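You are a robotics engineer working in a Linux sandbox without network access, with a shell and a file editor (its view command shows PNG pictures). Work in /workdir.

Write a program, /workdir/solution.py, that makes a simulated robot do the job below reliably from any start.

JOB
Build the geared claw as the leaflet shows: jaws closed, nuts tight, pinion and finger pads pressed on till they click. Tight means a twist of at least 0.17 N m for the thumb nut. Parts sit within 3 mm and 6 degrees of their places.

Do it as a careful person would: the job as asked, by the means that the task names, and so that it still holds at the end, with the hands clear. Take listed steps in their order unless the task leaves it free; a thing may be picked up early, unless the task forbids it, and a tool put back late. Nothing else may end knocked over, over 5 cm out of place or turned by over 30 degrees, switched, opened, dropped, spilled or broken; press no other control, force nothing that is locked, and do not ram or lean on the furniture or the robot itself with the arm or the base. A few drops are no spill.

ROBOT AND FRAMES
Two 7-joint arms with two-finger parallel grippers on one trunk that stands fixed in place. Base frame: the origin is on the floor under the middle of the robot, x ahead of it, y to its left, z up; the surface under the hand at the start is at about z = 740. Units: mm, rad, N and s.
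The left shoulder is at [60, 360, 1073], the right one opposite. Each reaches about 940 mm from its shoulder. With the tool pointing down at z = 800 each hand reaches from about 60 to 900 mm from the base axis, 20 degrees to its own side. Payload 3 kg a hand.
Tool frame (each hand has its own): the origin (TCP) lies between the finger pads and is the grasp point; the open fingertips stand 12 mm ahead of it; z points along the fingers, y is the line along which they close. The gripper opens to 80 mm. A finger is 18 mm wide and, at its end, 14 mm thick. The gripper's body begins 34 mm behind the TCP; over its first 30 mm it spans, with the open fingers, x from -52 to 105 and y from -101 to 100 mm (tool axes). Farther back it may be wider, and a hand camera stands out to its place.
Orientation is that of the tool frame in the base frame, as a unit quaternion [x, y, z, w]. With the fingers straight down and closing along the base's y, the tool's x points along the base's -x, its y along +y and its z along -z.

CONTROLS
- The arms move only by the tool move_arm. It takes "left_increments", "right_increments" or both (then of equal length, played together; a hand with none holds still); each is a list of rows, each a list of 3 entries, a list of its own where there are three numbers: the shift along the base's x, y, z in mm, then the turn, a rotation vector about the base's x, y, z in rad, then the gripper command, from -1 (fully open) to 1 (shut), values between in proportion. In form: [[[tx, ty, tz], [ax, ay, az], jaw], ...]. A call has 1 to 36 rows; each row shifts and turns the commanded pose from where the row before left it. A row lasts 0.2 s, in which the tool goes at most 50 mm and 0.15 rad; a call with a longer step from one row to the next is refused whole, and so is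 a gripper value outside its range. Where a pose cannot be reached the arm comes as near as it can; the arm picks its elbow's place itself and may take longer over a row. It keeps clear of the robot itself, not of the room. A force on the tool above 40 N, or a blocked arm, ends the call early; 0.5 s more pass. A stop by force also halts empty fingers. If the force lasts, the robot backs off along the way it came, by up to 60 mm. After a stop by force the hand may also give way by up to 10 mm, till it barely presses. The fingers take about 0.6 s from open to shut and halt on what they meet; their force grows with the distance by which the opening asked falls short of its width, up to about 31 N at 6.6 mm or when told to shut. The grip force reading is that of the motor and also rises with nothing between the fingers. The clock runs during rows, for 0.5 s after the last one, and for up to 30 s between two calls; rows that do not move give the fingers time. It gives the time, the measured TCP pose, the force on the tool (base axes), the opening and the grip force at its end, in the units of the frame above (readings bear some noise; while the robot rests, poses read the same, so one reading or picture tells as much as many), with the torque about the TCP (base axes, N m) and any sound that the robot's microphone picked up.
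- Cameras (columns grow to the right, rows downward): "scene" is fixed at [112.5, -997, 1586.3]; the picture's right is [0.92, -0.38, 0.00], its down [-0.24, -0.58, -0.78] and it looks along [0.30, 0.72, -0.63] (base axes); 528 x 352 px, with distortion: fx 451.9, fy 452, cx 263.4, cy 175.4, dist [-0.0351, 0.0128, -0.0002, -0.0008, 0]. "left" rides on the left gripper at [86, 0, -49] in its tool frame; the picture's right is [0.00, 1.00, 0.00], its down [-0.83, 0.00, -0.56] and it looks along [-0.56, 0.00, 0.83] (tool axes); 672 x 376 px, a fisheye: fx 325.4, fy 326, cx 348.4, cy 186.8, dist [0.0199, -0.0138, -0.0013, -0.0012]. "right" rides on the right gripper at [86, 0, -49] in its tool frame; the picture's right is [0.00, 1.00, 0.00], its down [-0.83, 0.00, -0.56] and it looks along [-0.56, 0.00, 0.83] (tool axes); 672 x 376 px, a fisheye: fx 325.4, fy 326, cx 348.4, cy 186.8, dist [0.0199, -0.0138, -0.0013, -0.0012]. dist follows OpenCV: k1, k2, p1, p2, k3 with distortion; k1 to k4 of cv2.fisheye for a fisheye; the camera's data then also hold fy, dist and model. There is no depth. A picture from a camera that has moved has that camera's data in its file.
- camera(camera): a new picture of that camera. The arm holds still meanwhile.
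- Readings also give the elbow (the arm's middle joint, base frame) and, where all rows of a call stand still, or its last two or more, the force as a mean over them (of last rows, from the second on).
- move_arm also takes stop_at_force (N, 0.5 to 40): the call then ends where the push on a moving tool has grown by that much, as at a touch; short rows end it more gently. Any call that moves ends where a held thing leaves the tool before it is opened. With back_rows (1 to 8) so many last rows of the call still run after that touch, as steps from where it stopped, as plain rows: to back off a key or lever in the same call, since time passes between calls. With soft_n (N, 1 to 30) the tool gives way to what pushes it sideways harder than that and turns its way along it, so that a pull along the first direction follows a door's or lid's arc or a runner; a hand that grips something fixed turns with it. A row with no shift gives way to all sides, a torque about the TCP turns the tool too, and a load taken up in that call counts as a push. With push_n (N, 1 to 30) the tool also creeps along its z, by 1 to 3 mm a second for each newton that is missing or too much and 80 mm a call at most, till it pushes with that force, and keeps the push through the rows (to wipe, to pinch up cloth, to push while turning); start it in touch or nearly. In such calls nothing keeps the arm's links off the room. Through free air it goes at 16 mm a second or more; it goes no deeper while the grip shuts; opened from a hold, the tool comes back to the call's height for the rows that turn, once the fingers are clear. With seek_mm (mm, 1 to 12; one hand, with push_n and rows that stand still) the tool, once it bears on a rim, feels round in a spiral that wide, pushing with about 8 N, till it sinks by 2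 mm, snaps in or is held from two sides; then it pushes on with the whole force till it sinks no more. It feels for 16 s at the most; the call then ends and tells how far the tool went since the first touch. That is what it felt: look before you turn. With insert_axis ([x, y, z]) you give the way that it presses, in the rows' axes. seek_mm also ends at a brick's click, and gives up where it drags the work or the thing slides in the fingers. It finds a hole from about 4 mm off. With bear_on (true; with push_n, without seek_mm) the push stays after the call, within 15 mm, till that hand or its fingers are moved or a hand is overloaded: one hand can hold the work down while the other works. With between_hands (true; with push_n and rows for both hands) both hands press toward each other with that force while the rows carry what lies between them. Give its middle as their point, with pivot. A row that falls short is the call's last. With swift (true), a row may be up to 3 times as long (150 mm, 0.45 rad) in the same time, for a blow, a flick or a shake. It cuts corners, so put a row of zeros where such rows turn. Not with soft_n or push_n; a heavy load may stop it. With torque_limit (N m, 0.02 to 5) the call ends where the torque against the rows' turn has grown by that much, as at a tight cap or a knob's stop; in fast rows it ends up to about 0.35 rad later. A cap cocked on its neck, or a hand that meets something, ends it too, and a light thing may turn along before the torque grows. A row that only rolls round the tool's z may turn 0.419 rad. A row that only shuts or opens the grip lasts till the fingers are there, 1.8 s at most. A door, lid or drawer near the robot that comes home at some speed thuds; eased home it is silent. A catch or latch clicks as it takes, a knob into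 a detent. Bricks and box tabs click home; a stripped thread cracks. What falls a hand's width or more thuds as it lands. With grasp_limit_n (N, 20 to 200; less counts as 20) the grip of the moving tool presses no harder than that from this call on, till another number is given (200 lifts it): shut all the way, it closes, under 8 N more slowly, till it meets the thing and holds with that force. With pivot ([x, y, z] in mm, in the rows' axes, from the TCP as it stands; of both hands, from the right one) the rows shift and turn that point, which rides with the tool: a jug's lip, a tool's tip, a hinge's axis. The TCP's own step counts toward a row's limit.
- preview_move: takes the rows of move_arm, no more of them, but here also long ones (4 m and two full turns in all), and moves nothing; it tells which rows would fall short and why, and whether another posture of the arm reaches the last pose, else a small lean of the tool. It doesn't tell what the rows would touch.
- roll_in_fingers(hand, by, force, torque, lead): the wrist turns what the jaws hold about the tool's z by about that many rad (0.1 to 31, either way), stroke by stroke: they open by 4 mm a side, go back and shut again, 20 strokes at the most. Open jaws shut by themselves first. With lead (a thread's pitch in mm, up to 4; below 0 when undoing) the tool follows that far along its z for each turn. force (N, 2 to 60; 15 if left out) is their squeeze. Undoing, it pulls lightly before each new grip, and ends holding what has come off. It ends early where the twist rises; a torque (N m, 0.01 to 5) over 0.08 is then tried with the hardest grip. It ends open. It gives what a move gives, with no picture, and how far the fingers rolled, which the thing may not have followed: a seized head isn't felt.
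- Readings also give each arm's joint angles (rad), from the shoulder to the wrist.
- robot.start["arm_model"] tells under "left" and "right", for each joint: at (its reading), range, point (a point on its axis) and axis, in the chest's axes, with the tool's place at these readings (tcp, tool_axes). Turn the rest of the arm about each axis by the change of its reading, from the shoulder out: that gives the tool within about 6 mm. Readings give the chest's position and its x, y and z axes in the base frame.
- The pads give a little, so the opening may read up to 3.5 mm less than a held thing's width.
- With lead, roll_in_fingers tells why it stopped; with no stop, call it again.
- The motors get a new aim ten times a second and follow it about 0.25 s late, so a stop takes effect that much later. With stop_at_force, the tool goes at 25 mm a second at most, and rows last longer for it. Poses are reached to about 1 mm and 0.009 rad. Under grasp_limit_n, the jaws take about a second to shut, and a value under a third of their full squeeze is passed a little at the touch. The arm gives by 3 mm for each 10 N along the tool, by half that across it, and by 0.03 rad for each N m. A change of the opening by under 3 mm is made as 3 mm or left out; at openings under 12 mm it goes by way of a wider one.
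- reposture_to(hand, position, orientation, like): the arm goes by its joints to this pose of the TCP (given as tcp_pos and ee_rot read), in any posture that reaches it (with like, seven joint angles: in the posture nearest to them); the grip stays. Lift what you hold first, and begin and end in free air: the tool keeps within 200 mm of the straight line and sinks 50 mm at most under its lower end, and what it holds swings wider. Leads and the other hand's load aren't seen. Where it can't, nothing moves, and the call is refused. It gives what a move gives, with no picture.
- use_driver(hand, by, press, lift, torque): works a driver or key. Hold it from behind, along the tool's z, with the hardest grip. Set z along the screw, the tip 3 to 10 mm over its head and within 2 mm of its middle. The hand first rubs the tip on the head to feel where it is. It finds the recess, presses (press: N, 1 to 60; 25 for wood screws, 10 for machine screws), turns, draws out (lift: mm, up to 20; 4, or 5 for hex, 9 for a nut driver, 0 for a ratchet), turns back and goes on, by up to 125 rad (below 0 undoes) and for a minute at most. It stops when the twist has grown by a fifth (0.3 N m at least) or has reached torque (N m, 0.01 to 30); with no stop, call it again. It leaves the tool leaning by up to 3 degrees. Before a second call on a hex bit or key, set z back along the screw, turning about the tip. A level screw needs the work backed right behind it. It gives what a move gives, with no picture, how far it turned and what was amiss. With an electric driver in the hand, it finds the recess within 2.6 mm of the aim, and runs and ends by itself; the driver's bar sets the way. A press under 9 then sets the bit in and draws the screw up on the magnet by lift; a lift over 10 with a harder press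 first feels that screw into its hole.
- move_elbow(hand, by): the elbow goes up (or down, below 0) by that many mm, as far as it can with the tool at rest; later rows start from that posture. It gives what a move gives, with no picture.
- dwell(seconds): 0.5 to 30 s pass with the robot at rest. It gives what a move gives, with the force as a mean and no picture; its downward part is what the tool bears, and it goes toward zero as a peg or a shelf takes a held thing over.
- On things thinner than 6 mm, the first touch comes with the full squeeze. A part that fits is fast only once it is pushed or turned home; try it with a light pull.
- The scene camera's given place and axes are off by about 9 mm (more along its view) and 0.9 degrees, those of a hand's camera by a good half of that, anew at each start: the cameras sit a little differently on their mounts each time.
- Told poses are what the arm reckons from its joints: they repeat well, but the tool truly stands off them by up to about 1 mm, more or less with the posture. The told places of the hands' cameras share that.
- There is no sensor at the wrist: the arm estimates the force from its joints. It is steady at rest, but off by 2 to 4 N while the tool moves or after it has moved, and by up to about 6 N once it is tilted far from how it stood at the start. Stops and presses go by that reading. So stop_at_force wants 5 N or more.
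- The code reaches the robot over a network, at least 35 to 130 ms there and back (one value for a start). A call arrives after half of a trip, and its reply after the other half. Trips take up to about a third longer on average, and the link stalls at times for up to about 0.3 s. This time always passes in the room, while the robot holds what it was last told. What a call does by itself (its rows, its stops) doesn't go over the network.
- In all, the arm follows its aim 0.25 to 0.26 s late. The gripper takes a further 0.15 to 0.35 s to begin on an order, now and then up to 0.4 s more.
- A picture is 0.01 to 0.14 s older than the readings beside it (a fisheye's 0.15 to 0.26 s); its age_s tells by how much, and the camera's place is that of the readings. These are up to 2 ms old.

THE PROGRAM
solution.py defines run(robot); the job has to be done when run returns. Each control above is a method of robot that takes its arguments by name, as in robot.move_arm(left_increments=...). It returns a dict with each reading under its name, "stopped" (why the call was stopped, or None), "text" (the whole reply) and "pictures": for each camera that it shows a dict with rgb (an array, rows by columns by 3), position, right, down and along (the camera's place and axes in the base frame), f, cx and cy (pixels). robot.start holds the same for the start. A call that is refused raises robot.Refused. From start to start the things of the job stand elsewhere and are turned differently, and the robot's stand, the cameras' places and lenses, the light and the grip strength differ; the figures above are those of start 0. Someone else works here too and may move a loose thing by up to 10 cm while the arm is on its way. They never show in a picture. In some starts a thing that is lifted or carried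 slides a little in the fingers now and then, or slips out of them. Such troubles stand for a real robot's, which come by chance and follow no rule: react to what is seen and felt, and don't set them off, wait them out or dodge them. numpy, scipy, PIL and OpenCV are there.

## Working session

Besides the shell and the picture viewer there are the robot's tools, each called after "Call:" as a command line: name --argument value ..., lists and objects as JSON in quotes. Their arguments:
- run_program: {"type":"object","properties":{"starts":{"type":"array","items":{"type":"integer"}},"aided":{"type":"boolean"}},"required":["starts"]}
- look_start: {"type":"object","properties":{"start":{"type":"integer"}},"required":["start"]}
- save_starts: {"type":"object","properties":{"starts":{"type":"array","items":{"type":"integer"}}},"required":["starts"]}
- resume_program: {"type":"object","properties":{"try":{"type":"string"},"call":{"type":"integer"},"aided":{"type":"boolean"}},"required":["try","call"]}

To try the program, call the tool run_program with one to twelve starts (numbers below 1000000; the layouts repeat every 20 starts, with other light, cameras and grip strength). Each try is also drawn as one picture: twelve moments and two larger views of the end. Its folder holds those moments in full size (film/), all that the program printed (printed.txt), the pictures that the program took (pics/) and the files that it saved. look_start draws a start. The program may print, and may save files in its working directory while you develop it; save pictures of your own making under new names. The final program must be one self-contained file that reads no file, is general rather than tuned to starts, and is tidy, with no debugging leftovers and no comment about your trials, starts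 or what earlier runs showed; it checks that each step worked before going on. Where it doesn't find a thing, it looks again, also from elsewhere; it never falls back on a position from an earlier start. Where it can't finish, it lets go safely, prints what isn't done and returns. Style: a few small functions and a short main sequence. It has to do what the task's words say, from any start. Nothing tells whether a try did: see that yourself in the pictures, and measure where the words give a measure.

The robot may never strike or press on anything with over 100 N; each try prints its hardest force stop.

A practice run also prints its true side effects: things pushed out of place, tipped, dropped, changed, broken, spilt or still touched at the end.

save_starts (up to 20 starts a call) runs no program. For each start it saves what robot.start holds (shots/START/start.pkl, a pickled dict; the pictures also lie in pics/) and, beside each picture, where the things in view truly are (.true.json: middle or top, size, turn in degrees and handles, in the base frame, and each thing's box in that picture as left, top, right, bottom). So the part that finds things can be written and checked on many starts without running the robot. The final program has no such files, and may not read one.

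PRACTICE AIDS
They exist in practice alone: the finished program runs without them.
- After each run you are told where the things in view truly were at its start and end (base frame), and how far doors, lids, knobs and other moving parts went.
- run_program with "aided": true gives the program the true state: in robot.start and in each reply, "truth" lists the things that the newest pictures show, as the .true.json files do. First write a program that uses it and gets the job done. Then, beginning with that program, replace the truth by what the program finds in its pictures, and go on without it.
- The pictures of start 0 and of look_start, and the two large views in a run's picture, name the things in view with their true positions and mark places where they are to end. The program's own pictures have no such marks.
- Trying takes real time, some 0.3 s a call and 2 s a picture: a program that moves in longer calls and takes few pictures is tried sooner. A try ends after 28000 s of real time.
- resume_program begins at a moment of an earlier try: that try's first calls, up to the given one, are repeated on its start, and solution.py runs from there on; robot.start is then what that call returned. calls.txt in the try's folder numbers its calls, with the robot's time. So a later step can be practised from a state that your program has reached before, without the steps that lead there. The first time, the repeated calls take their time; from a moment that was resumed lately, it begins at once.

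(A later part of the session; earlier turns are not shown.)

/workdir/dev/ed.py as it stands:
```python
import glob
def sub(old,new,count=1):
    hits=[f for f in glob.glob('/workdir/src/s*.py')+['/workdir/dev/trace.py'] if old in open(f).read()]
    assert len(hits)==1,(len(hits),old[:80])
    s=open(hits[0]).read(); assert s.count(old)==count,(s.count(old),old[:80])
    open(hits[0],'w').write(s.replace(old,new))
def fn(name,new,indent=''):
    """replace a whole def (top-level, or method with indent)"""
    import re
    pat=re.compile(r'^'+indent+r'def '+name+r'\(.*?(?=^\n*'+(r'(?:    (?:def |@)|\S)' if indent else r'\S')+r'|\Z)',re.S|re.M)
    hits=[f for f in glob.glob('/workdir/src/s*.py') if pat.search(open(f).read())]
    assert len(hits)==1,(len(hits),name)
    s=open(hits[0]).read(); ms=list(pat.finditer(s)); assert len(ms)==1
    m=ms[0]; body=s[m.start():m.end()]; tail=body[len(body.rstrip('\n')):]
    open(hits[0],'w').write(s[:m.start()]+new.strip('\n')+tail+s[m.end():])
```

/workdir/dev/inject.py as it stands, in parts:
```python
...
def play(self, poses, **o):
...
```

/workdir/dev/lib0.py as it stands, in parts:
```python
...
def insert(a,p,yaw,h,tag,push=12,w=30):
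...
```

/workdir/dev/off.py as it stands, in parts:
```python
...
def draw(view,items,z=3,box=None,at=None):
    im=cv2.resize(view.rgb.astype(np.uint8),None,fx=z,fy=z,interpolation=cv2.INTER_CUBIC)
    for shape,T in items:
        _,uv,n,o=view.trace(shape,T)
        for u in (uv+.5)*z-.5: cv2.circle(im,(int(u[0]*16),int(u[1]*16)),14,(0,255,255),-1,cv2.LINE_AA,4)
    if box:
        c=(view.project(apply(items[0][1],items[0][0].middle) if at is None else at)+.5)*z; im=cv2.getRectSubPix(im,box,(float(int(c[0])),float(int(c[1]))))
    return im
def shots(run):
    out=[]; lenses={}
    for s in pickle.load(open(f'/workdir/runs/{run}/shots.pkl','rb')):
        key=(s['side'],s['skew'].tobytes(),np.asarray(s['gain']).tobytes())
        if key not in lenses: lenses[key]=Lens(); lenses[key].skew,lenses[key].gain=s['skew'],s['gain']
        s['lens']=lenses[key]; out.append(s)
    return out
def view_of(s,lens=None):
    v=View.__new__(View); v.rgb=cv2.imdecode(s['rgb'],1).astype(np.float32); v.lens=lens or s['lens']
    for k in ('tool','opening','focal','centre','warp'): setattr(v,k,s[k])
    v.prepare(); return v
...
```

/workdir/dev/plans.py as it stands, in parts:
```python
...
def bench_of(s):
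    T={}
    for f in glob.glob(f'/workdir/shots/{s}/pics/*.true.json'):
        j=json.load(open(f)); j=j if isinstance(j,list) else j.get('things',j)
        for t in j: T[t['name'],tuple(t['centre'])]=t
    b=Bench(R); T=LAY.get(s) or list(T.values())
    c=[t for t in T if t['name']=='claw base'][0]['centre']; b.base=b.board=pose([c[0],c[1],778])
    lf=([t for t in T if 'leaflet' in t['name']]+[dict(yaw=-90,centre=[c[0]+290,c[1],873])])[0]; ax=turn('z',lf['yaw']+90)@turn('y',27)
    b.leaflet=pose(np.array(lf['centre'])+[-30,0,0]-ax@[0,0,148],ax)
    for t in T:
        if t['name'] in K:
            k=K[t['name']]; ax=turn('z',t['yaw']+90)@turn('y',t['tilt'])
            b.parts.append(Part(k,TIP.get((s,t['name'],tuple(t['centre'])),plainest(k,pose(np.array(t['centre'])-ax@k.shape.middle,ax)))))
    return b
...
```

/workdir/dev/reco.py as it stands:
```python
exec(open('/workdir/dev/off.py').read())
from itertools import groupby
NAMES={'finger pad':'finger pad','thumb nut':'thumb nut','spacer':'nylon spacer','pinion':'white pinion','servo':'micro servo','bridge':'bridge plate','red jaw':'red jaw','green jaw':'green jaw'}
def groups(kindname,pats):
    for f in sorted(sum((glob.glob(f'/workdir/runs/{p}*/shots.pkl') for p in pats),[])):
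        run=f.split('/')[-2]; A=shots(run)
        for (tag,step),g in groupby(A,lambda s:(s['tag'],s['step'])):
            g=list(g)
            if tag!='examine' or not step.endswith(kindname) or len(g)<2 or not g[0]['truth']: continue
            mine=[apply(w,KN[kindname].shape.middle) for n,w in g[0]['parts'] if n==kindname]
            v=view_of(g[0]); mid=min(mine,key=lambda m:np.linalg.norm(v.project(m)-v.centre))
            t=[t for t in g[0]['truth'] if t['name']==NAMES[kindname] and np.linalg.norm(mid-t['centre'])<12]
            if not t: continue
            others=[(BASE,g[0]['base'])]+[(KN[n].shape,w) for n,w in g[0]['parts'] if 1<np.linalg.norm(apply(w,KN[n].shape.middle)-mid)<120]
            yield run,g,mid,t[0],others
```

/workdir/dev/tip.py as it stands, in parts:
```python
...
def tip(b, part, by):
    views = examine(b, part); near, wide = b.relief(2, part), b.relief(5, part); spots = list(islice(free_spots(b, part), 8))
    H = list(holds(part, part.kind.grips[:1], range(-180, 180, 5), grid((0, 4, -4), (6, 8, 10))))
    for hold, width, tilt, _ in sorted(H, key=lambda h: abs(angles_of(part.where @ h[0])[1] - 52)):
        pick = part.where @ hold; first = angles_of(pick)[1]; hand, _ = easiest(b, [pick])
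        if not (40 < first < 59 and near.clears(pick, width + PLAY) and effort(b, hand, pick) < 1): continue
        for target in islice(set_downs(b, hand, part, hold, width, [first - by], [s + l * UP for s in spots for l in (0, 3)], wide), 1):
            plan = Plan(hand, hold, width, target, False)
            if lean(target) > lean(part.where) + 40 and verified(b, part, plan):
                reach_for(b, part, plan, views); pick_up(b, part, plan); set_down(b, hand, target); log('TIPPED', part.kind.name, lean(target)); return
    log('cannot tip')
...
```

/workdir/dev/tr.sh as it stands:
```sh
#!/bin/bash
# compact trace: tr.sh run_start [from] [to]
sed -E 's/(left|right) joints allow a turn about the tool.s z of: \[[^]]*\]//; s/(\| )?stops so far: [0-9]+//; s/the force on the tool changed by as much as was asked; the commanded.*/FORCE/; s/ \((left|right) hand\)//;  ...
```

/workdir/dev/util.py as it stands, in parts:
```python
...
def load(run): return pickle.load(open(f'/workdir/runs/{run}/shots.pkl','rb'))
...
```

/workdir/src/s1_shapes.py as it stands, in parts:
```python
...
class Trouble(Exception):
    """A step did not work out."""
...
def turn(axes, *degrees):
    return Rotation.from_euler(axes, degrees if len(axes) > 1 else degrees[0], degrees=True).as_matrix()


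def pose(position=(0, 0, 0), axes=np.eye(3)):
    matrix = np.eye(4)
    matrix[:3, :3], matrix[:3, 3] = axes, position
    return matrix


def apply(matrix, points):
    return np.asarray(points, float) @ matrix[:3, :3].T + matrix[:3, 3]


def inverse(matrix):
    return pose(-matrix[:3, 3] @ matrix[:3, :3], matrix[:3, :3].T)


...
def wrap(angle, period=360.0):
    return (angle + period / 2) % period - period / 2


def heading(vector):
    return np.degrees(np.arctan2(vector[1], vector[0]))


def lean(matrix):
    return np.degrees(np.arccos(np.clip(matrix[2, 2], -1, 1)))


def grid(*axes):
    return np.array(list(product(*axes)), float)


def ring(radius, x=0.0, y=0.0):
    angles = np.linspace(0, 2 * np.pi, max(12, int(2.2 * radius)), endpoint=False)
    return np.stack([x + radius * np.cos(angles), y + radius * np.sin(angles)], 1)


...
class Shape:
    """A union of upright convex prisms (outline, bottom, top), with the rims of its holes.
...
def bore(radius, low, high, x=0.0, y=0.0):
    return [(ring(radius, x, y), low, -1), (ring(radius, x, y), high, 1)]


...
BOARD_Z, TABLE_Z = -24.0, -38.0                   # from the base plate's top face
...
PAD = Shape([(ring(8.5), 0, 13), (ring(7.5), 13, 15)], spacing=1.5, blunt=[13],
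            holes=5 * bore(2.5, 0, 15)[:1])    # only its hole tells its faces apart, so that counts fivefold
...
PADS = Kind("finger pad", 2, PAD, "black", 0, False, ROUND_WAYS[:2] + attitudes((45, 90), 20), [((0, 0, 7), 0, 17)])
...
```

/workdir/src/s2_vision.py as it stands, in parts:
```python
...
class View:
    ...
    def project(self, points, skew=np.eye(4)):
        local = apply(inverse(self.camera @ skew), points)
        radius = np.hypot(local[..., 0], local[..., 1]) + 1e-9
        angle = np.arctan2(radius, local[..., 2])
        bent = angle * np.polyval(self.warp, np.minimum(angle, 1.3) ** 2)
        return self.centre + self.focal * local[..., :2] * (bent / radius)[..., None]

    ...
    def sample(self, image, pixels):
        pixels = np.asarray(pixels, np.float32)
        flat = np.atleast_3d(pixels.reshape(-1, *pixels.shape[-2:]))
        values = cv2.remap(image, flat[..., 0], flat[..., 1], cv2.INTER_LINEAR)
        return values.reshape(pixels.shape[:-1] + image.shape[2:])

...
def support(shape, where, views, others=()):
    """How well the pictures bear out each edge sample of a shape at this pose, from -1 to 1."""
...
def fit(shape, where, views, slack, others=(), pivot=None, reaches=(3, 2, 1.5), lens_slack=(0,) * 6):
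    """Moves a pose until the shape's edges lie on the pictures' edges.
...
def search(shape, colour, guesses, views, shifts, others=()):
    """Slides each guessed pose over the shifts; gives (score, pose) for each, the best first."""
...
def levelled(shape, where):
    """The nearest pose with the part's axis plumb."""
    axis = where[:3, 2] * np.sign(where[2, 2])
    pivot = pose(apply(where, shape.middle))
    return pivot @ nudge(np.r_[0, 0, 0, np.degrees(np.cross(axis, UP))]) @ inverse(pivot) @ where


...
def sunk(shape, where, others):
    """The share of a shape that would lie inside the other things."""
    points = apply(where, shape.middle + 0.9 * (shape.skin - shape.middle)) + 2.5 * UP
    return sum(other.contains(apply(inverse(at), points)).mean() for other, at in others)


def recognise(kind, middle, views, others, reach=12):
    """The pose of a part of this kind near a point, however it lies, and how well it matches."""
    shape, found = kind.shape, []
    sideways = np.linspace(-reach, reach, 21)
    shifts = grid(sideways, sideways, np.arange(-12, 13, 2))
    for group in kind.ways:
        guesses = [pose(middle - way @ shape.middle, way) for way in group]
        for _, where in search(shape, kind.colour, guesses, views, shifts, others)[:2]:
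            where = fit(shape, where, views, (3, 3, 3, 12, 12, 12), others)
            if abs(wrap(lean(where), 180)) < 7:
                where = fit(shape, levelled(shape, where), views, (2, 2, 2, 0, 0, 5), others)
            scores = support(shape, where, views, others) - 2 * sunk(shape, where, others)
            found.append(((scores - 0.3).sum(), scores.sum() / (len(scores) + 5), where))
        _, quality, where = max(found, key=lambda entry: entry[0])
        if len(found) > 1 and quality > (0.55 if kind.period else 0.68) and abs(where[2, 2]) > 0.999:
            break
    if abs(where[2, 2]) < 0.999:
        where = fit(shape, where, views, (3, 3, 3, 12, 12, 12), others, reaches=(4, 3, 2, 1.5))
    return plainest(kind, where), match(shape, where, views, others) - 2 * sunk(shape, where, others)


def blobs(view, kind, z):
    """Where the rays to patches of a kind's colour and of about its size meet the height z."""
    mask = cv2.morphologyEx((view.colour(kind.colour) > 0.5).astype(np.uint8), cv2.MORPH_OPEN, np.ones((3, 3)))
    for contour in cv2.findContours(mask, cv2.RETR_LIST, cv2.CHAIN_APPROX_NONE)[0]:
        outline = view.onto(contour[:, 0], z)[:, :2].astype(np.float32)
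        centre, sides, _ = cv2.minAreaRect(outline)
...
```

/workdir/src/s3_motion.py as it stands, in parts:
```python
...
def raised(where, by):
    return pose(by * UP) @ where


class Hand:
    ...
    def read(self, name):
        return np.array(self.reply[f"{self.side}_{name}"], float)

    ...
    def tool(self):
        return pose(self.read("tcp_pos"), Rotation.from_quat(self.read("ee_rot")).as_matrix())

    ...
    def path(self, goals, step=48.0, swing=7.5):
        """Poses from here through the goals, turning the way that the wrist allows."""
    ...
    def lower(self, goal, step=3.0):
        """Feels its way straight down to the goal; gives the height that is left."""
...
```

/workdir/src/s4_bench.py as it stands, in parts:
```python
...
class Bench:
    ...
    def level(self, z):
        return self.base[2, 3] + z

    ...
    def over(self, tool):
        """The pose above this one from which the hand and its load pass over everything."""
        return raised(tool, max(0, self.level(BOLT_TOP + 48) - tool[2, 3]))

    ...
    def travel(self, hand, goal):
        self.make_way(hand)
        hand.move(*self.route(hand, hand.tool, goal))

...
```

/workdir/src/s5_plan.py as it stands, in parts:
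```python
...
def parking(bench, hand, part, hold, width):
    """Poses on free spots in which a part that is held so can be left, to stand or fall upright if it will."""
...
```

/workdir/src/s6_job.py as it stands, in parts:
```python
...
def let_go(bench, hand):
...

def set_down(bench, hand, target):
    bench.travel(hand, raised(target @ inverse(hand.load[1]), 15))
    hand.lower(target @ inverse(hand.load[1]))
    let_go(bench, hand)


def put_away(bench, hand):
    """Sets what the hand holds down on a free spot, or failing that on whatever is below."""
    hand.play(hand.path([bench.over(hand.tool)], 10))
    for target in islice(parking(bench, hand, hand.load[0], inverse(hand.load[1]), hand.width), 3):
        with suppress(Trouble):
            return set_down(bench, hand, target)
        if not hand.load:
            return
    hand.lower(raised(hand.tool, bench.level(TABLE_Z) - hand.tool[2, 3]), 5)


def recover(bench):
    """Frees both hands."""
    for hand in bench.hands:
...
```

Call:
run_program --starts '[96,95,93,97]' --aided true

```text
start 96: the program ran to its end; ended at 620 s after 204 calls; force stops 4, the hardest at 40 N; side effects: none; picture: runs/020_start96/film.png
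truly, at the start (base frame, mm): micro servo middle [640.0, 140.0, 770.0], turned -90.0 degrees; bridge plate middle [455.0, -190.0, 765.0], turned -90.0 degrees; red jaw middle [596.0, 220.0, 771.0], turned -90.0 degrees; nylon spacer middle [529.0, 300.0, 759.0], turned 53.0 degrees; green jaw middle [596.0, -160.0, 771.0], turned -90.0 degrees; nylon spacer middle [406.0, 321.0, 759.0], turned 118.0 degrees; white pinion middle [640.0, -80.0, 764.0], turned -90.0 degrees; thumb nut middle [390.0, -32.0, 760.0], turned -25.0 degrees; finger pad middle [588.0, 150.0, 761.0], turned -142.0 degrees; thumb nut middle [416.0, 88.0, 760.0], turned 74.0 degrees; finger pad middle [528.0, 158.0, 761.0], turned 6.0 degrees; claw base middle [570.0, 30.0, 786.0], turned -90.0 degrees; geared claw leaflet middle [861.0, 22.0, 873.0], turned -86.0 degrees; purple t-shirt middle [1018.0, -300.0, 1085.0], its own corners (two of the hem, then the upper outer ends) [[1069.0, -311.0, 1052.0], [1063.0, -274.0, 1051.0], [991.0, -241.0, 1051.0], [1024.0, -411.0, 1057.0]], the middle of its top edge [970.0, -313.0, 1051.0], 17% lying open; claw project board middle [540.0, 30.0, 751.0], turned -90.0 degrees
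truly, at the end (base frame, mm): micro servo middle [640.0, 140.0, 770.0], turned -90.0 degrees; bridge plate middle [455.0, -190.0, 765.0], turned -90.0 degrees; red jaw middle [596.0, 220.0, 771.0], turned -90.0 degrees; nylon spacer middle [529.0, 300.0, 759.0], turned 53.0 degrees; green jaw middle [596.0, -160.0, 771.0], turned -90.0 degrees; nylon spacer middle [406.0, 321.0, 759.0], turned 118.0 degrees; white pinion middle [412.0, 187.0, 764.0], turned -30.0 degrees; thumb nut middle [390.0, -32.0, 760.0], turned -25.0 degrees; finger pad middle [588.0, 150.0, 761.0], turned -142.0 degrees; thumb nut middle [416.0, 88.0, 760.0], turned 74.0 degrees; finger pad middle [393.0, -74.0, 761.0], turned 161.0 degrees
The claw is built.

start 95: the program ran to its end; ended at 1183 s after 361 calls; force stops 0; side effects: none; picture: runs/020_start95/film.png
truly, at the start (base frame, mm): micro servo middle [580.0, 9.0, 770.0], turned 131.0 degrees; bridge plate middle [355.0, -240.0, 765.0], turned -90.0 degrees; red jaw middle [496.0, 170.0, 771.0], turned -90.0 degrees; nylon spacer middle [318.0, 319.0, 745.0], turned 174.0 degrees; green jaw middle [496.0, -210.0, 771.0], turned -90.0 degrees; nylon spacer middle [295.0, -132.0, 759.0], turned 13.0 degrees; white pinion middle [540.0, -130.0, 764.0], turned -90.0 degrees; thumb nut middle [310.0, 51.0, 760.0], turned 35.0 degrees; finger pad middle [491.0, 76.0, 761.0], turned -79.0 degrees; thumb nut middle [300.0, -306.0, 760.0], turned -36.0 degrees; finger pad middle [390.0, 95.0, 761.0], turned 90.0 degrees; orange t-shirt middle [912.0, 401.0, 1085.0], its own corners (two of the hem, then the upper outer ends) [[885.0, 443.0, 1051.0], [922.0, 404.0, 1051.0], [888.0, 292.0, 1051.0],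 [878.0, 370.0, 1051.0]], the middle of its top edge [897.0, 379.0, 1120.0], 16% lying open; geared claw leaflet middle [738.0, -34.0, 873.0], turned -96.0 degrees; claw base middle [470.0, -20.0, 786.0], turned -90.0 degrees; claw project board middle [440.0, -20.0, 751.0], turned -90.0 degrees
truly, at the end (base frame, mm): micro servo middle [580.0, 9.0, 770.0], turned 131.0 degrees; bridge plate middle [355.0, -240.0, 765.0], turned -90.0 degrees; red jaw middle [496.0, 170.0, 771.0], turned -90.0 degrees; nylon spacer middle [318.0, 319.0, 745.0], turned 174.0 degrees; green jaw middle [496.0, -210.0, 771.0], turned -90.0 degrees; nylon spacer middle [295.0, -132.0, 759.0], turned 13.0 degrees; white pinion middle [370.0, 220.0, 775.0], turned -30.0 degrees; thumb nut middle [310.0, 51.0, 760.0], turned 35.0 degrees; finger pad middle [491.0, 76.0, 761.0], turned -79.0 degrees; thumb nut middle [300.0, -306.0, 760.0], turned -36.0 degrees; finger pad middle [373.0, 118.0, 761.0], turned -104.0 degrees
The claw is built.

start 93: the program ran to its end; ended at 456 s after 144 calls; force stops 0; side effects: none; picture: runs/020_start93/film.png
truly, at the start (base frame, mm): micro servo middle [583.0, -100.0, 770.0], turned 59.0 degrees; bridge plate middle [355.0, -290.0, 765.0], turned -90.0 degrees; red jaw middle [496.0, 120.0, 771.0], turned -90.0 degrees; nylon spacer middle [494.0, 175.0, 759.0], turned -10.0 degrees; green jaw middle [496.0, -260.0, 771.0], turned -90.0 degrees; nylon spacer middle [257.0, -178.0, 745.0], turned -178.0 degrees; white pinion middle [438.0, -162.0, 764.0], turned 174.0 degrees; thumb nut middle [314.0, -212.0, 760.0], turned -170.0 degrees; finger pad middle [474.0, 65.0, 761.0], turned -86.0 degrees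; thumb nut middle [492.0, -180.0, 760.0], turned -176.0 degrees; finger pad middle [579.0, -36.0, 761.0], turned -15.0 degrees; claw base middle [470.0, -70.0, 786.0], turned -90.0 degrees; geared claw leaflet middle [774.0, -24.0, 873.0], turned -80.0 degrees; claw project board middle [440.0, -70.0, 751.0], turned -90.0 degrees; purple t-shirt middle [918.0, -400.0, 1085.0], its own corners (two of the hem, then the upper outer ends) [[969.0, -411.0, 1052.0], [963.0, -374.0, 1051.0], [891.0, -341.0, 1051.0], [924.0, -512.0, 1057.0]], the middle of its top edge [869.0, -413.0, 1051.0], 17% lying open
truly, at the end (base frame, mm): micro servo middle [583.0, -100.0, 770.0], turned 59.0 degrees; bridge plate middle [355.0, -290.0, 765.0], turned -90.0 degrees; red jaw middle [496.0, 120.0, 771.0], turned -90.0 degrees; nylon spacer middle [494.0, 175.0, 759.0], turned -10.0 degrees; green jaw middle [496.0, -260.0, 771.0], turned -90.0 degrees; nylon spacer middle [257.0, -178.0, 745.0], turned -178.0 degrees; white pinion middle [350.0, 66.0, 764.0], turned -110.0 degrees; thumb nut middle [314.0, -212.0, 760.0], turned -170.0 degrees; finger pad middle [474.0, 65.0, 761.0], turned -86.0 degrees; thumb nut middle [492.0, -180.0, 760.0], turned -176.0 degrees; finger pad middle [579.0, -36.0, 761.0], turned -15.0 degrees
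The claw is built.

start 97: the program ran to its end; ended at 591 s after 196 calls; force stops 0; side effects: none; picture: runs/020_start97/film.png
truly, at the start (base frame, mm): micro servo middle [703.0, 119.0, 770.0], turned -13.0 degrees; bridge plate middle [555.0, -240.0, 765.0], turned -90.0 degrees; red jaw middle [696.0, 170.0, 771.0], turned -90.0 degrees; nylon spacer middle [612.0, 243.0, 759.0], turned 16.0 degrees; green jaw middle [696.0, -210.0, 771.0], turned -90.0 degrees; nylon spacer middle [482.0, 151.0, 759.0], turned -158.0 degrees; white pinion middle [740.0, -130.0, 764.0], turned -90.0 degrees; thumb nut middle [534.0, -148.0, 760.0], turned -25.0 degrees; finger pad middle [631.0, 114.0, 761.0], turned -85.0 degrees; thumb nut middle [457.0, -233.0, 746.0], turned 66.0 degrees; finger pad middle [778.0, 81.0, 761.0], turned 168.0 degrees; claw base middle [670.0, -20.0, 786.0], turned -90.0 degrees; claw project board middle [640.0, -20.0, 751.0], turned -90.0 degrees; geared claw leaflet middle [930.0, -65.0, 873.0], turned -88.0 degrees
truly, at the end (base frame, mm): micro servo middle [510.0, 80.0, 770.0], turned 0.0 degrees; bridge plate middle [555.0, -240.0, 765.0], turned -90.0 degrees; red jaw middle [696.0, 170.0, 771.0], turned -90.0 degrees; nylon spacer middle [612.0, 243.0, 759.0], turned 16.0 degrees; green jaw middle [696.0, -210.0, 771.0], turned -90.0 degrees; nylon spacer middle [482.0, 151.0, 759.0], turned -158.0 degrees; white pinion middle [740.0, -130.0, 764.0], turned -90.0 degrees; thumb nut middle [534.0, -148.0, 760.0], turned -25.0 degrees; finger pad middle [512.0, -1.0, 761.0], turned -83.0 degrees; thumb nut middle [457.0, -233.0, 746.0], turned 66.0 degrees; finger pad middle [778.0, 81.0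, 761.0], turned 168.0 degrees
The claw is built.
```

```bash
cd /workdir; for s in 96 95 97; do echo "--- $s"; W=175 dev/tr.sh 020_start$s 125 2000 | grep -v "reach_for\|pick_up\|reposture\|survey\|cannot\|preview\|FORCE"; done
```

```text
--- 96
[127] examine 2 views (587.9,150.4,754.0|y0.0,l0.0) q0.75 fill1.00
[141] examine 2 views (587.8,150.5,753.8|y0.0,l0.0) q0.74 fill1.00
[141] ===== red finger pad
[153] examine 2 views (528.0,158.5,754.0|y0.0,l0.0) q0.74 fill1.00
[193] TIPPED finger pad 92.0008013426452
[193] ===== pinion
[208] examine 2 views (639.9,-79.8,753.7|y30.0,l0.0) q0.59 fill0.87
[244] TIPPED pinion 92.00027342733051
[244] ===== servo
[258] examine 2 views (640.5,140.5,754.0|y0.1,l0.0) q0.61 fill0.32
[310] ===== righting red finger pad
[366] examine 4 views (437.9,170.1,761.6|y-0.6,l87.5) q0.65 fill1.00
[366] TRUTH ('finger pad',[430.0,170.0,762.0],87)
[374] make_plan right seats=False pick(425.5,170.2,770.4|[ -1. -33. 0.]) e0.70 place(432.0,-82.8,769.8|[80. 43. 0.]) e0.18 grip[-0. 0. 10.] lean>12
[394] #134 r {} [433.6,-84.9,810.3] F [-1.7,-0.3,4.5] w 13.7 stopped in row 27: the force on the tool passed its limit at 40 N (the readings are from after the stop); the comm
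[394] TROUBLE the right hand was stopped: stopped in row 27: the force on the tool passed its limit at 40 N (the readings are from after the stop); the commanded pose is now t
[400] #136 r {} [432.3,-81.5,807.6] F [-2.6,0.4,3.2] w 13.7 stopped in row 19: the force on the tool passed its limit at 40 N (the readings are from after the stop); the comma
[400] TROUBLE the right hand was stopped: stopped in row 19: the force on the tool passed its limit at 40 N (the readings are from after the stop); the commanded pose is now t
[407] #137 r {} [437.3,-88.0,808.9] F [1.1,-1.0,5.3] w 13.7 stopped in row 28: the force on the tool passed its limit at 40 N (the readings are from after the stop); the comma
[407] TROUBLE the right hand was stopped: stopped in row 28: the force on the tool passed its limit at 40 N (the readings are from after the stop); the commanded pose is now t
[412] #138 r {} [437.2,-90.4,807.6] F [-0.8,-1.1,-0.2] w 13.7 stopped in row 23: the force on the tool passed its limit at 40 N (the readings are from after the stop); the com
[412] TROUBLE the right hand was stopped: stopped in row 23: the force on the tool passed its limit at 40 N (the readings are from after the stop); the commanded pose is now t
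[500] examine 2 views (588.1,150.5,753.8|y0.0,l0.0) q0.75 fill1.00
[500] TRUTH ('finger pad',[588.0,150.0,761.0],0)
[500] ===== righting red finger pad
[510] examine 2 views (588.1,150.5,753.9|y0.0,l0.0) q0.75 fill1.00
[510] TRUTH ('finger pad',[588.0,150.0,761.0],0)
[510] ===== righting pinion
[550] examine 4 views (441.0,-90.7,774.4|y-64.4,l90.1) q0.53 fill0.30 cpu18
[550] TRUTH ('white pinion',[432.0,-95.0,775.0],90)
[569] make_plan left seats=False pick(433.6,-93.6,779.3|[ 28. -35. -5.]) e0.85 place(413.0,185.9,769.9|[-60. 35. -0.]) e0.20 grip[ 8.6 0. -0.02] lean>20
[606] examine 2 views (411.9,187.2,753.8|y-0.3,l0.0) q0.62 fill0.68
[606] TRUTH ('white pinion',[412.0,187.0,764.0],0)
[606] ===== righting servo
[615] examine 2 views (640.3,140.5,754.0|y0.2,l0.0) q0.55 fill0.27
[615] TRUTH ('micro servo',[640.0,140.0,770.0],0)
[620] cpu 319.171607144 maxrss 263
--- 95
[153] examine 2 views (491.2,76.5,754.1|y-0.0,l0.0) q0.70 fill0.95
[166] examine 2 views (491.0,76.5,754.4|y-0.0,l0.0) q0.70 fill1.00
[166] ===== red finger pad
[180] examine 2 views (390.3,95.5,754.5|y0.0,l0.0) q0.75 fill0.92
[222] TIPPED finger pad 92.00061713857885
[222] ===== pinion
[236] examine 2 views (540.2,-129.9,754.5|y-0.2,l0.0) q0.66 fill0.87
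[273] TIPPED pinion 91.99999933304375
[273] ===== servo
[286] examine 2 views (580.1,9.6,754.0|y-138.8,l0.0) q0.62 fill0.33
[337] ===== righting red finger pad
[396] examine 4 views (378.5,124.7,761.7|y-0.1,l86.7) q0.68 fill0.94
[396] TRUTH ('finger pad',[371.0,124.0,762.0],87)
[407] make_plan right seats=False pick(368.4,124.7,770.5|[180. 47. -0.]) e0.76 place(375.7,116.1,769.9|[140. -20. -0.]) e0.27 grip[-4. 0. 8.] lean>20
[454] examine 2 views (373.3,118.6,754.2|y-0.0,l0.0) q0.77 fill0.93
[454] TRUTH ('finger pad',[373.0,118.0,761.0],0)
[454] ===== righting red finger pad
[471] examine 2 views (373.5,118.7,754.5|y0.0,l0.0) q0.75 fill0.99
[471] TRUTH ('finger pad',[373.0,118.0,761.0],0)
[471] ===== righting pinion
[509] TROUBLE the pinion is not where it was
[626] TROUBLE the pinion is not where it was
[748] TROUBLE the pinion is not where it was
[865] TROUBLE the pinion is not where it was
[986] TROUBLE the pinion is not where it was
[1053] TROUBLE the pinion is not where it was
[1136] ===== righting servo
[1177] examine 2 views (580.0,9.8,754.0|y-138.4,l0.0) q0.62 fill0.34
[1177] TRUTH ('micro servo',[580.0,9.0,770.0],0)
[1182] cpu 914.339493415 maxrss 281
--- 97
[127] examine 2 views (631.1,113.7,754.6|y0.0,l0.0) q0.75 fill1.00
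[166] TIPPED finger pad 91.99985204312684
[198] examine 4 views (503.4,3.4,764.5|y-19.9,l90.4) q0.47 fill1.00
[241] TIPPED finger pad 177.59735237090948
[241] ===== red finger pad
[262] examine 2 views (777.8,80.6,754.6|y0.0,l0.0) q0.78 fill1.00
[262] ===== pinion
[289] examine 2 views (739.3,-130.2,753.3|y0.0,l0.0) q0.64 fill0.86
[289] ===== servo
[307] examine 2 views (703.2,118.7,754.4|y77.1,l0.0) q0.62 fill0.26
[345] TIPPED servo 92.00003840375433
[393] ===== righting red finger pad
[436] examine 2 views (511.0,-0.9,753.1|y-0.0,l0.0) q0.66 fill1.00
[436] TRUTH ('finger pad',[512.0,-1.0,761.0],0)
[436] ===== righting red finger pad
[461] examine 2 views (777.7,80.4,754.0|y0.0,l0.0) q0.73 fill1.00
[461] TRUTH ('finger pad',[778.0,81.0,761.0],0)
[461] ===== righting pinion
[483] examine 2 views (739.1,-130.3,753.7|y0.0,l0.0) q0.64 fill0.86
[483] TRUTH ('white pinion',[740.0,-130.0,764.0],0)
[483] ===== righting servo
[519] examine 4 views (533.3,72.7,765.2|y-108.7,l73.7) q0.53 fill0.49 cpu19
[519] TRUTH ('micro servo',[519.0,78.0,770.0],74)
[532] make_plan right seats=False pick(510.1,80.6,774.8|[161. 39. -0.]) e0.49 place(508.1,79.8,780.8|[ 0. -35. 0.]) e0.69 grip[ 0. -0. 4.] lean>0
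[581] examine 2 views (510.0,79.6,754.8|y89.7,l0.0) q0.63 fill0.25
[581] TRUTH ('micro servo',[510.0,80.0,770.0],0)
[591] cpu 181.137089819 maxrss 278
```

```bash
cd /workdir; grep survey runs/020_start9[56]/trace.txt | grep -o "^[^ ]*\|pin([^)]*)" | tr '\n' ' '; python3 - <<'EOF'
exec(open('/workdir/dev/off.py').read())
rows=[]
for run,name,t0,t1,z in (('020_start97','finger pad',170,199,4),('020_start96','finger pad',312,367,4),('020_start95','finger pad',340,397,4),('020_start95','white pinion',472,510,2.5),('020_start96','white pinion',511,551,2.5)):
    ims=[]
    for s in shots(run):
        if s['tag']=='examine' and t0<s['clock']<t1:
            t=[t for t in s['truth'] if t['name']==name and t['tilt']>30]
            ims.append(draw(view_of(s),[],z,(260,220),at=np.array(t[0]['centre'])))
    rows.append(np.hstack((ims+[ims[0]*0]*4)[:4]))
cv2.imwrite('/tmp/a.png',np.vstack(rows)[...,::-1])
EOF
```

```text
runs/020_start95/trace.txt:[113] pin(540.4,-130.2,754.5|y29.9,l0.0) runs/020_start95/trace.txt:[337] pin(625.8,-202.8,754.5|y7.7,l132.1) runs/020_start95/trace.txt:[565] pin(629.2,-213.6,750.6|y-4.5,l135.2) runs/020_start95/trace.txt:[682] pin(635.1,-200.2,745.2|y6.2,l132.6) runs/020_start95/trace.txt:[803] pin(626.9,-135.6,748.0|y-4.1,l33.4) runs/020_start95/trace.txt:[922] pin(373.2,219.0,770.8|y50.3,l93.0) runs/020_start95/trace.txt:[1053] pin(326.1,316.8,746.5|y-88.0,l93.5) runs/020_start95/trace.txt:[1136] pin(238.9,163.4,786.0|y-99.9,l87.5) runs/020_start96/trace.txt:[87] pin(640.0,-79.9,754.1|y30.0,l0.0) runs/020_start96/trace.txt:[310] pin(337.0,317.8,749.8|y178.6,l81.0) runs/020_start96/trace.txt:[462] pin(441.4,-90.7,774.8|y-50.7,l91.3) 
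```

View /tmp/a.png

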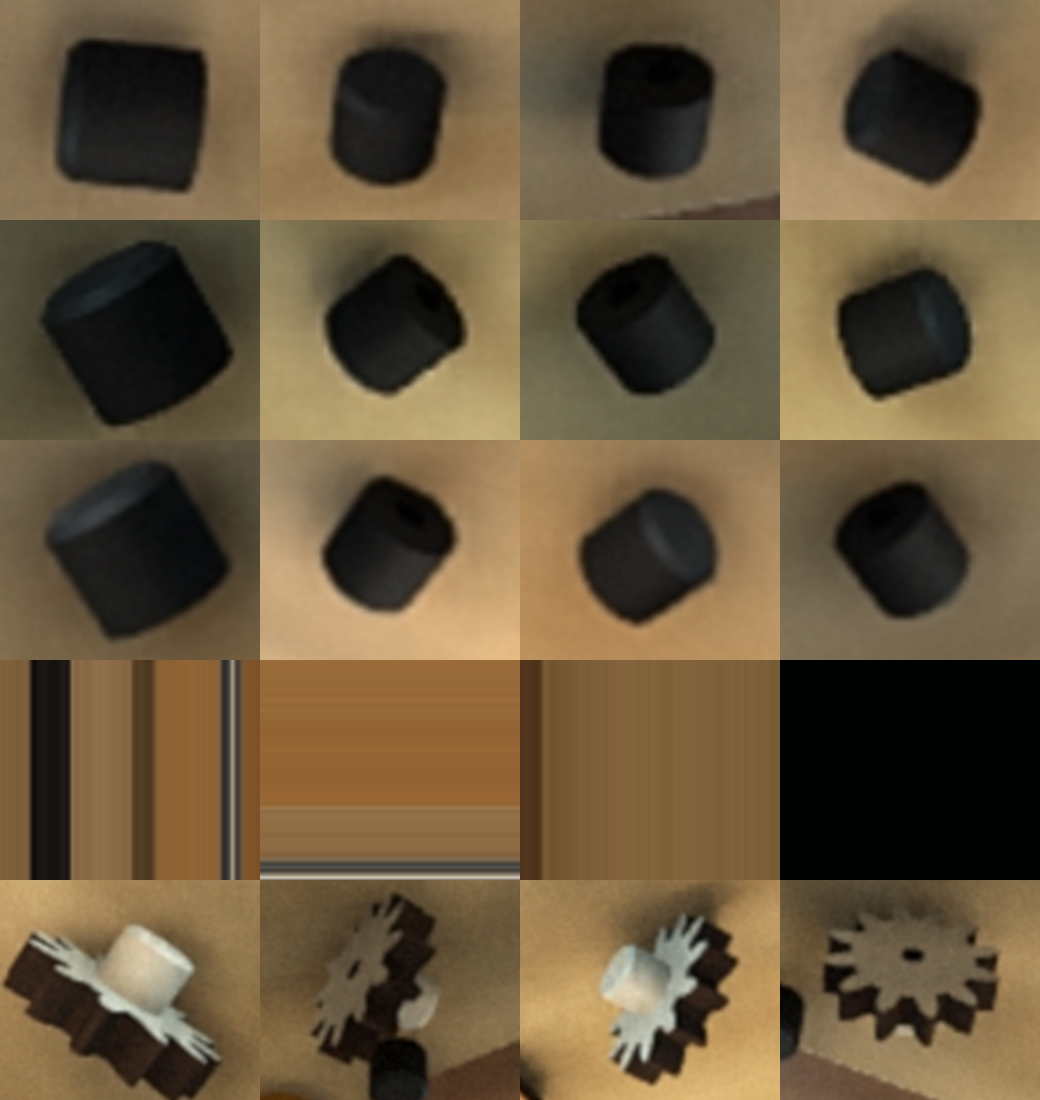

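```bash
cd /workdir; cat > /tmp/t.py <<'EOF'
exec(open('/workdir/dev/reco.py').read())
def mk(w,top=7.5): return Shape([(ring(8.5), 0, 13), (ring(top), 13, 15)], bore(2.5, 0, 15)[:1]*w, 1.5, blunt=[13])
def dark(T,V):
    o=[]
    for v in V:
        if (v.eye-T[:3,3])@T[:3,2]<-.3*np.linalg.norm(v.eye-T[:3,3]):
            g=v.rgb.mean(2); a=v.sample(g,v.project(apply(T,np.c_[ring(1.2),np.zeros(12)]))).mean(); b=v.sample(g,v.project(apply(T,np.c_[ring(5),np.zeros(12)]))).mean(); o.append((round(float(a)),round(float(b))))
    return o
for run,t0,t1 in (('020_start97',170,199),('020_start96',312,367),('020_start95',340,397)):
    S=[s for s in shots(run) if s['tag']=='examine' and t0<s['clock']<t1]; V=[view_of(s) for s in S]
    t=[t for t in S[0]['truth'] if t['name']=='finger pad' and t['tilt']>30][0]; mid=np.array(t['centre'])
    T,q=recognise(PADS,mid,V,[]); F=T@pose(PAD.middle)@pose(axes=turn('y',180))@pose(-PAD.middle)
    for W in (T,F):
        W=fit(mk(1),W,V,(2,2,2,5,5,5)); print(run,'axis',W[:3,2],[ (round((support(mk(w),W,V)-.3).sum())) for w in (0,1,3,5)],'top7',round((support(mk(1,7),W,V)-.3).sum()),dark(W,V))
EOF
python3 /tmp/t.py
```

```text
020_start97 axis [-0.94  0.34  0.04] [142, 143, 145, 147] top7 146 [(2, 8)]
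020_start97 axis [ 0.95 -0.31  0.1 ] [134, 126, 112, 97] top7 121 [(20, 19)]
020_start96 axis [-1.   -0.    0.04] [146, 149, 156, 162] top7 149 [(2, 11), (2, 10)]
020_start96 axis [ 0.99 -0.   -0.12] [132, 129, 123, 116] top7 127 [(30, 30)]
020_start95 axis [-1.   -0.    0.05] [155, 159, 167, 175] top7 159 [(3, 13), (2, 10)]
020_start95 axis [ 1.   -0.02  0.08] [115, 113, 110, 108] top7 109 [(35, 36)]
```

```bash
cd /workdir; W=175 dev/tr.sh 020_start97 199 245; python3 - <<'EOF'
exec(open('/workdir/dev/off.py').read())
ims=[]
for s in shots('020_start97'):
    if s['tag']=='examine' and 394<s['clock']<437:
        t=[t for t in s['truth'] if t['name']=='finger pad' and t['centre'][0]<600]; print(t)
        ims.append(np.uint8(np.sqrt(draw(view_of(s),[],4,(300,300),at=np.array(t[0]['centre']))/255.)*255))
cv2.imwrite('/tmp/a.png',np.hstack(ims)[...,::-1])
EOF
```

```text
[216] reach_for refit [ 0.22 -0.76 -0.24]
[220] pick_up w13.8 held[-4.15 0. 3.93]
[224] #81 reposture_to r {} [503.6,2.3,927.6] F [1.1,3.1,3.4] w 13.8
[236] #84 r {'saf': 7} [505.0,1.6,772.7] F [-0.8,1.9,3.6] w 13.8 stopped in row 6: FORCE
[238] #85 r {'saf': 7} [504.6,1.9,772.7] F [-1.3,1.2,3.1] w 13.8 stopped in row 2: FORCE
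[241] TIPPED finger pad 177.59735237090948
[241] ===== red finger pad
[245] #89 reposture_to r {} [503.8,1.4,927.7] F [0.4,2.1,-0.2] w 24.0
[{'name': 'finger pad', 'centre': [512.0, -1.0, 761.0], 'size': [17.0, 17.0, 15.0], 'yaw': -83.0, 'tilt': 0, 'foot_top_z': [754.0, 769.0]}]
[{'name': 'finger pad', 'centre': [512.0, -1.0, 761.0], 'size': [17.0, 17.0, 15.0], 'yaw': -83.0, 'tilt': 0, 'foot_top_z': [754.0, 769.0]}]
```

View /tmp/a.png

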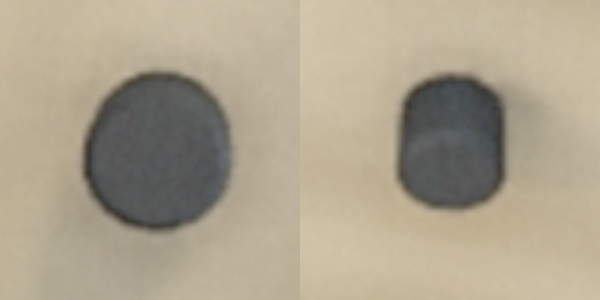

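```bash
cd /workdir; cat > /tmp/e.py <<'EOF'
import sys; sys.path.insert(0,'/workdir/dev')
from ed import *
fn('plainest','''
def overturned(shape, where):
    return where @ pose(shape.middle, turn("y", 180)) @ pose(-shape.middle)


def plainest(kind, where):
    """Of the poses that look alike, the one with its top up and, if round, its y level."""
    if kind.two_faced and where[2, 2] < 0:
        where = overturned(kind.shape, where)
    if not kind.period:
        spin = heading(where[2, :2]) if abs(where[2, 2]) < 0.999 else -heading(where[:, 0]) * where[2, 2]
        where = where @ pose(axes=turn("z", spin))
    return where
''')
fn('recognise','''
def recognise(kind, middle, views, others, reach=12):
    """The pose of a part of this kind near a point, however it lies, and how well it matches."""
    def rated(where):
        scores = support(shape, where, views, others) - 2 * sunk(shape, where, others)
        return (scores - 0.3).sum(), scores.sum() / (len(scores) + 5), where

    shape, found = kind.shape, []
    sideways = np.linspace(-reach, reach, 21)
    shifts = grid(sideways, sideways, np.arange(-12, 13, 2))
    for group in kind.ways:
        guesses = [pose(middle - way @ shape.middle, way) for way in group]
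        for _, where in search(shape, kind.colour, guesses, views, shifts, others)[:2]:
            where = fit(shape, where, views, (3, 3, 3, 12, 12, 12), others)
            if abs(wrap(lean(where), 180)) < 7:
                where = fit(shape, levelled(shape, where), views, (2, 2, 2, 0, 0, 5), others)
            found.append(rated(where))
        _, quality, where = max(found, key=lambda entry: entry[0])
        if len(found) > 1 and quality > (0.55 if kind.period else 0.68) and abs(where[2, 2]) > 0.999:
            break
    if abs(where[2, 2]) < 0.999:
        ends = (fit(shape, way, views, (3, 3, 3, 12, 12, 12), others, reaches=(4, 3, 2, 1.5))
                for way in (where, overturned(shape, where)))
        _, quality, where = max(map(rated, ends), key=lambda entry: entry[0])
    return plainest(kind, where), quality
''')
fn('set_down','''
def set_down(bench, hand, target):
    bench.travel(hand, raised(target @ inverse(hand.load[1]), 45))
    if hand.lower(target @ inverse(hand.load[1]), 4.0) > 12:
        raise Trouble("something lies in the way")
    let_go(bench, hand)
''')
fn('put_away','''
def put_away(bench, hand):
    """Sets what the hand holds down on a free spot, or failing that on whatever is below."""
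    hand.play(hand.path([bench.over(hand.tool)], 10))
    tried = [hand.tool]
    for target in parking(bench, hand, hand.load[0], inverse(hand.load[1]), hand.width):
        if hand.load and len(tried) < 4 and all(np.linalg.norm((target - other)[:2, 3]) > 30 for other in tried):
            tried.append(target)
            with suppress(Trouble):
                return set_down(bench, hand, target)
    if hand.load:
        hand.lower(raised(hand.tool, bench.level(TABLE_Z) - hand.tool[2, 3]), 5)
''')
EOF
python3 /tmp/e.py; cat > /tmp/t.py <<'EOF'
exec(open('/workdir/dev/reco.py').read())
for run,t0,t1 in (('020_start97',170,199),('020_start96',312,367),('020_start95',340,397)):
    S=[s for s in shots(run) if s['tag']=='examine' and t0<s['clock']<t1]; V=[view_of(s) for s in S]
    t=[t for t in S[0]['truth'] if t['name']=='finger pad' and t['tilt']>30][0]; mid=np.array(t['centre'])
    for d in ([0,0,0],[3,2,1],[-4,1,-2],[1,-5,2]):
        T,q=recognise(PADS,mid+d,V,[]); print(run,T[:3,2],round(q,2))
EOF
python3 /tmp/t.py; timeout 500 python3 dev/cand.py 018_start61 019_start86 | cut -c1-330
```

```text
020_start97 [-0.94  0.34  0.05] 0.64
020_start97 [-0.94  0.34  0.05] 0.64
020_start97 [-0.94  0.34  0.05] 0.64
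020_start97 [-0.94  0.34  0.05] 0.65
020_start96 [-1.    0.01  0.05] 0.65
020_start96 [-1.    0.    0.05] 0.65
020_start96 [-1.    0.    0.05] 0.65
020_start96 [-1.    0.    0.05] 0.65
020_start95 [-1.    0.    0.06] 0.69
020_start95 [-1.    0.    0.06] 0.69
020_start95 [-1.    0.    0.06] 0.68
020_start95 [-1.    0.    0.06] 0.69
018_start61 14 91 red:0.60/0.73 gre:0.63/0.82 ser:0.56/0.34 pin:0.53/0.51 bri:0.71/0.63 thu:0.62/0.86 thu:0.73/0.92 spa:0.82/0.65 spa:0.86/0.60 fin:0.77/1.00 fin:0.76/1.00 
    FALSE bri:-0.01/0.26[-79  12] spa:-0.02/0.06[ 21 -17] 
    MISS []
018_start61 161 66 red:0.61/0.84 gre:0.63/0.83 ser:0.33/0.28(t90>91) pin:0.45/0.70 bri:0.71/0.97 thu:0.70/0.95 thu:0.73/0.90 spa:0.80/0.60 spa:0.87/0.58 fin:0.79/1.00 fin:0.79/0.99 
    FALSE pin:0.09/0.58[-61 224] spa:-0.17/0.56[-123   35] 
    MISS []
019_start86 14 125 red:0.61/0.85 gre:0.53/0.69 ser:0.55/0.38 pin:0.57/0.63 bri:0.67/0.95 thu:0.80/0.78 thu:0.70/0.68 spa:0.77/0.84 spa:0.83/0.63 fin:0.72/0.98 fin:0.75/0.98 
    FALSE spa:-0.02/0.00[110 -49] spa:0.00/0.07[ 21 -17] spa:-0.02/0.05[22 17] 
    MISS []
019_start86 164 89 red:0.62/0.82 gre:0.61/0.83 ser:0.50/0.38 pin:0.53/0.73 bri:0.67/0.97 thu:0.75/0.80 thu:0.71/0.69 spa:0.77/0.84 spa:0.84/0.62 fin:0.79/0.97 fin:0.79/0.94 
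    FALSE bri:-0.47/0.33[-79  -6] spa:-0.40/0.05[113 -44] spa:0.17/0.03[  9 -34] spa:-0.15/0.83[-140  -66] 
    MISS []
```

```bash
cd /workdir && ls && cat dev/build.sh && wc -l src/*.py && dev/build.sh final && wc -l solution.py && tail -30 solution.py
```

```text
dev
pics
runs
shots
solution.py
src
start0
v
#!/bin/bash
cd /workdir; cat src/s[0-9]*.py > solution.py; [ "$1" = final ] || cat dev/trace.py >> solution.py; python3 -c "
import ast; ast.parse(open('solution.py').read())"; wc -l solution.py
  261 src/s1_shapes.py
  298 src/s2_vision.py
  178 src/s3_motion.py
  303 src/s4_bench.py
  188 src/s5_plan.py
  353 src/s6_job.py
 1581 total
1581 solution.py
1581 solution.py
            pinch_tips(bench, max(abs(red), abs(green)))
    return False


def build(bench):
    take_stock(bench)
    for step in STEPS:
        if step.kind is PINIONS:
            close_jaws(bench)
        mount(bench, step)
        press_home(bench)
    if not close_jaws(bench):
        raise Trouble("the jaws do not close fully")
    if not press_home(bench):
        raise Trouble("a push fit has not clicked home")


def run(robot):
    bench = Bench(robot)
    try:
        build(bench)
        print("The claw is built.")
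    except Trouble as trouble:
        missing = [step.name for step in STEPS if step.name not in bench.mounted]
        print(f"Not finished: {trouble}. Not fitted: {', '.join(missing) or 'nothing'}.")
        if bench.base is not None:
            recover(bench)
    for hand in bench.hands:
        with suppress(Trouble):
            bench.park(hand)
```

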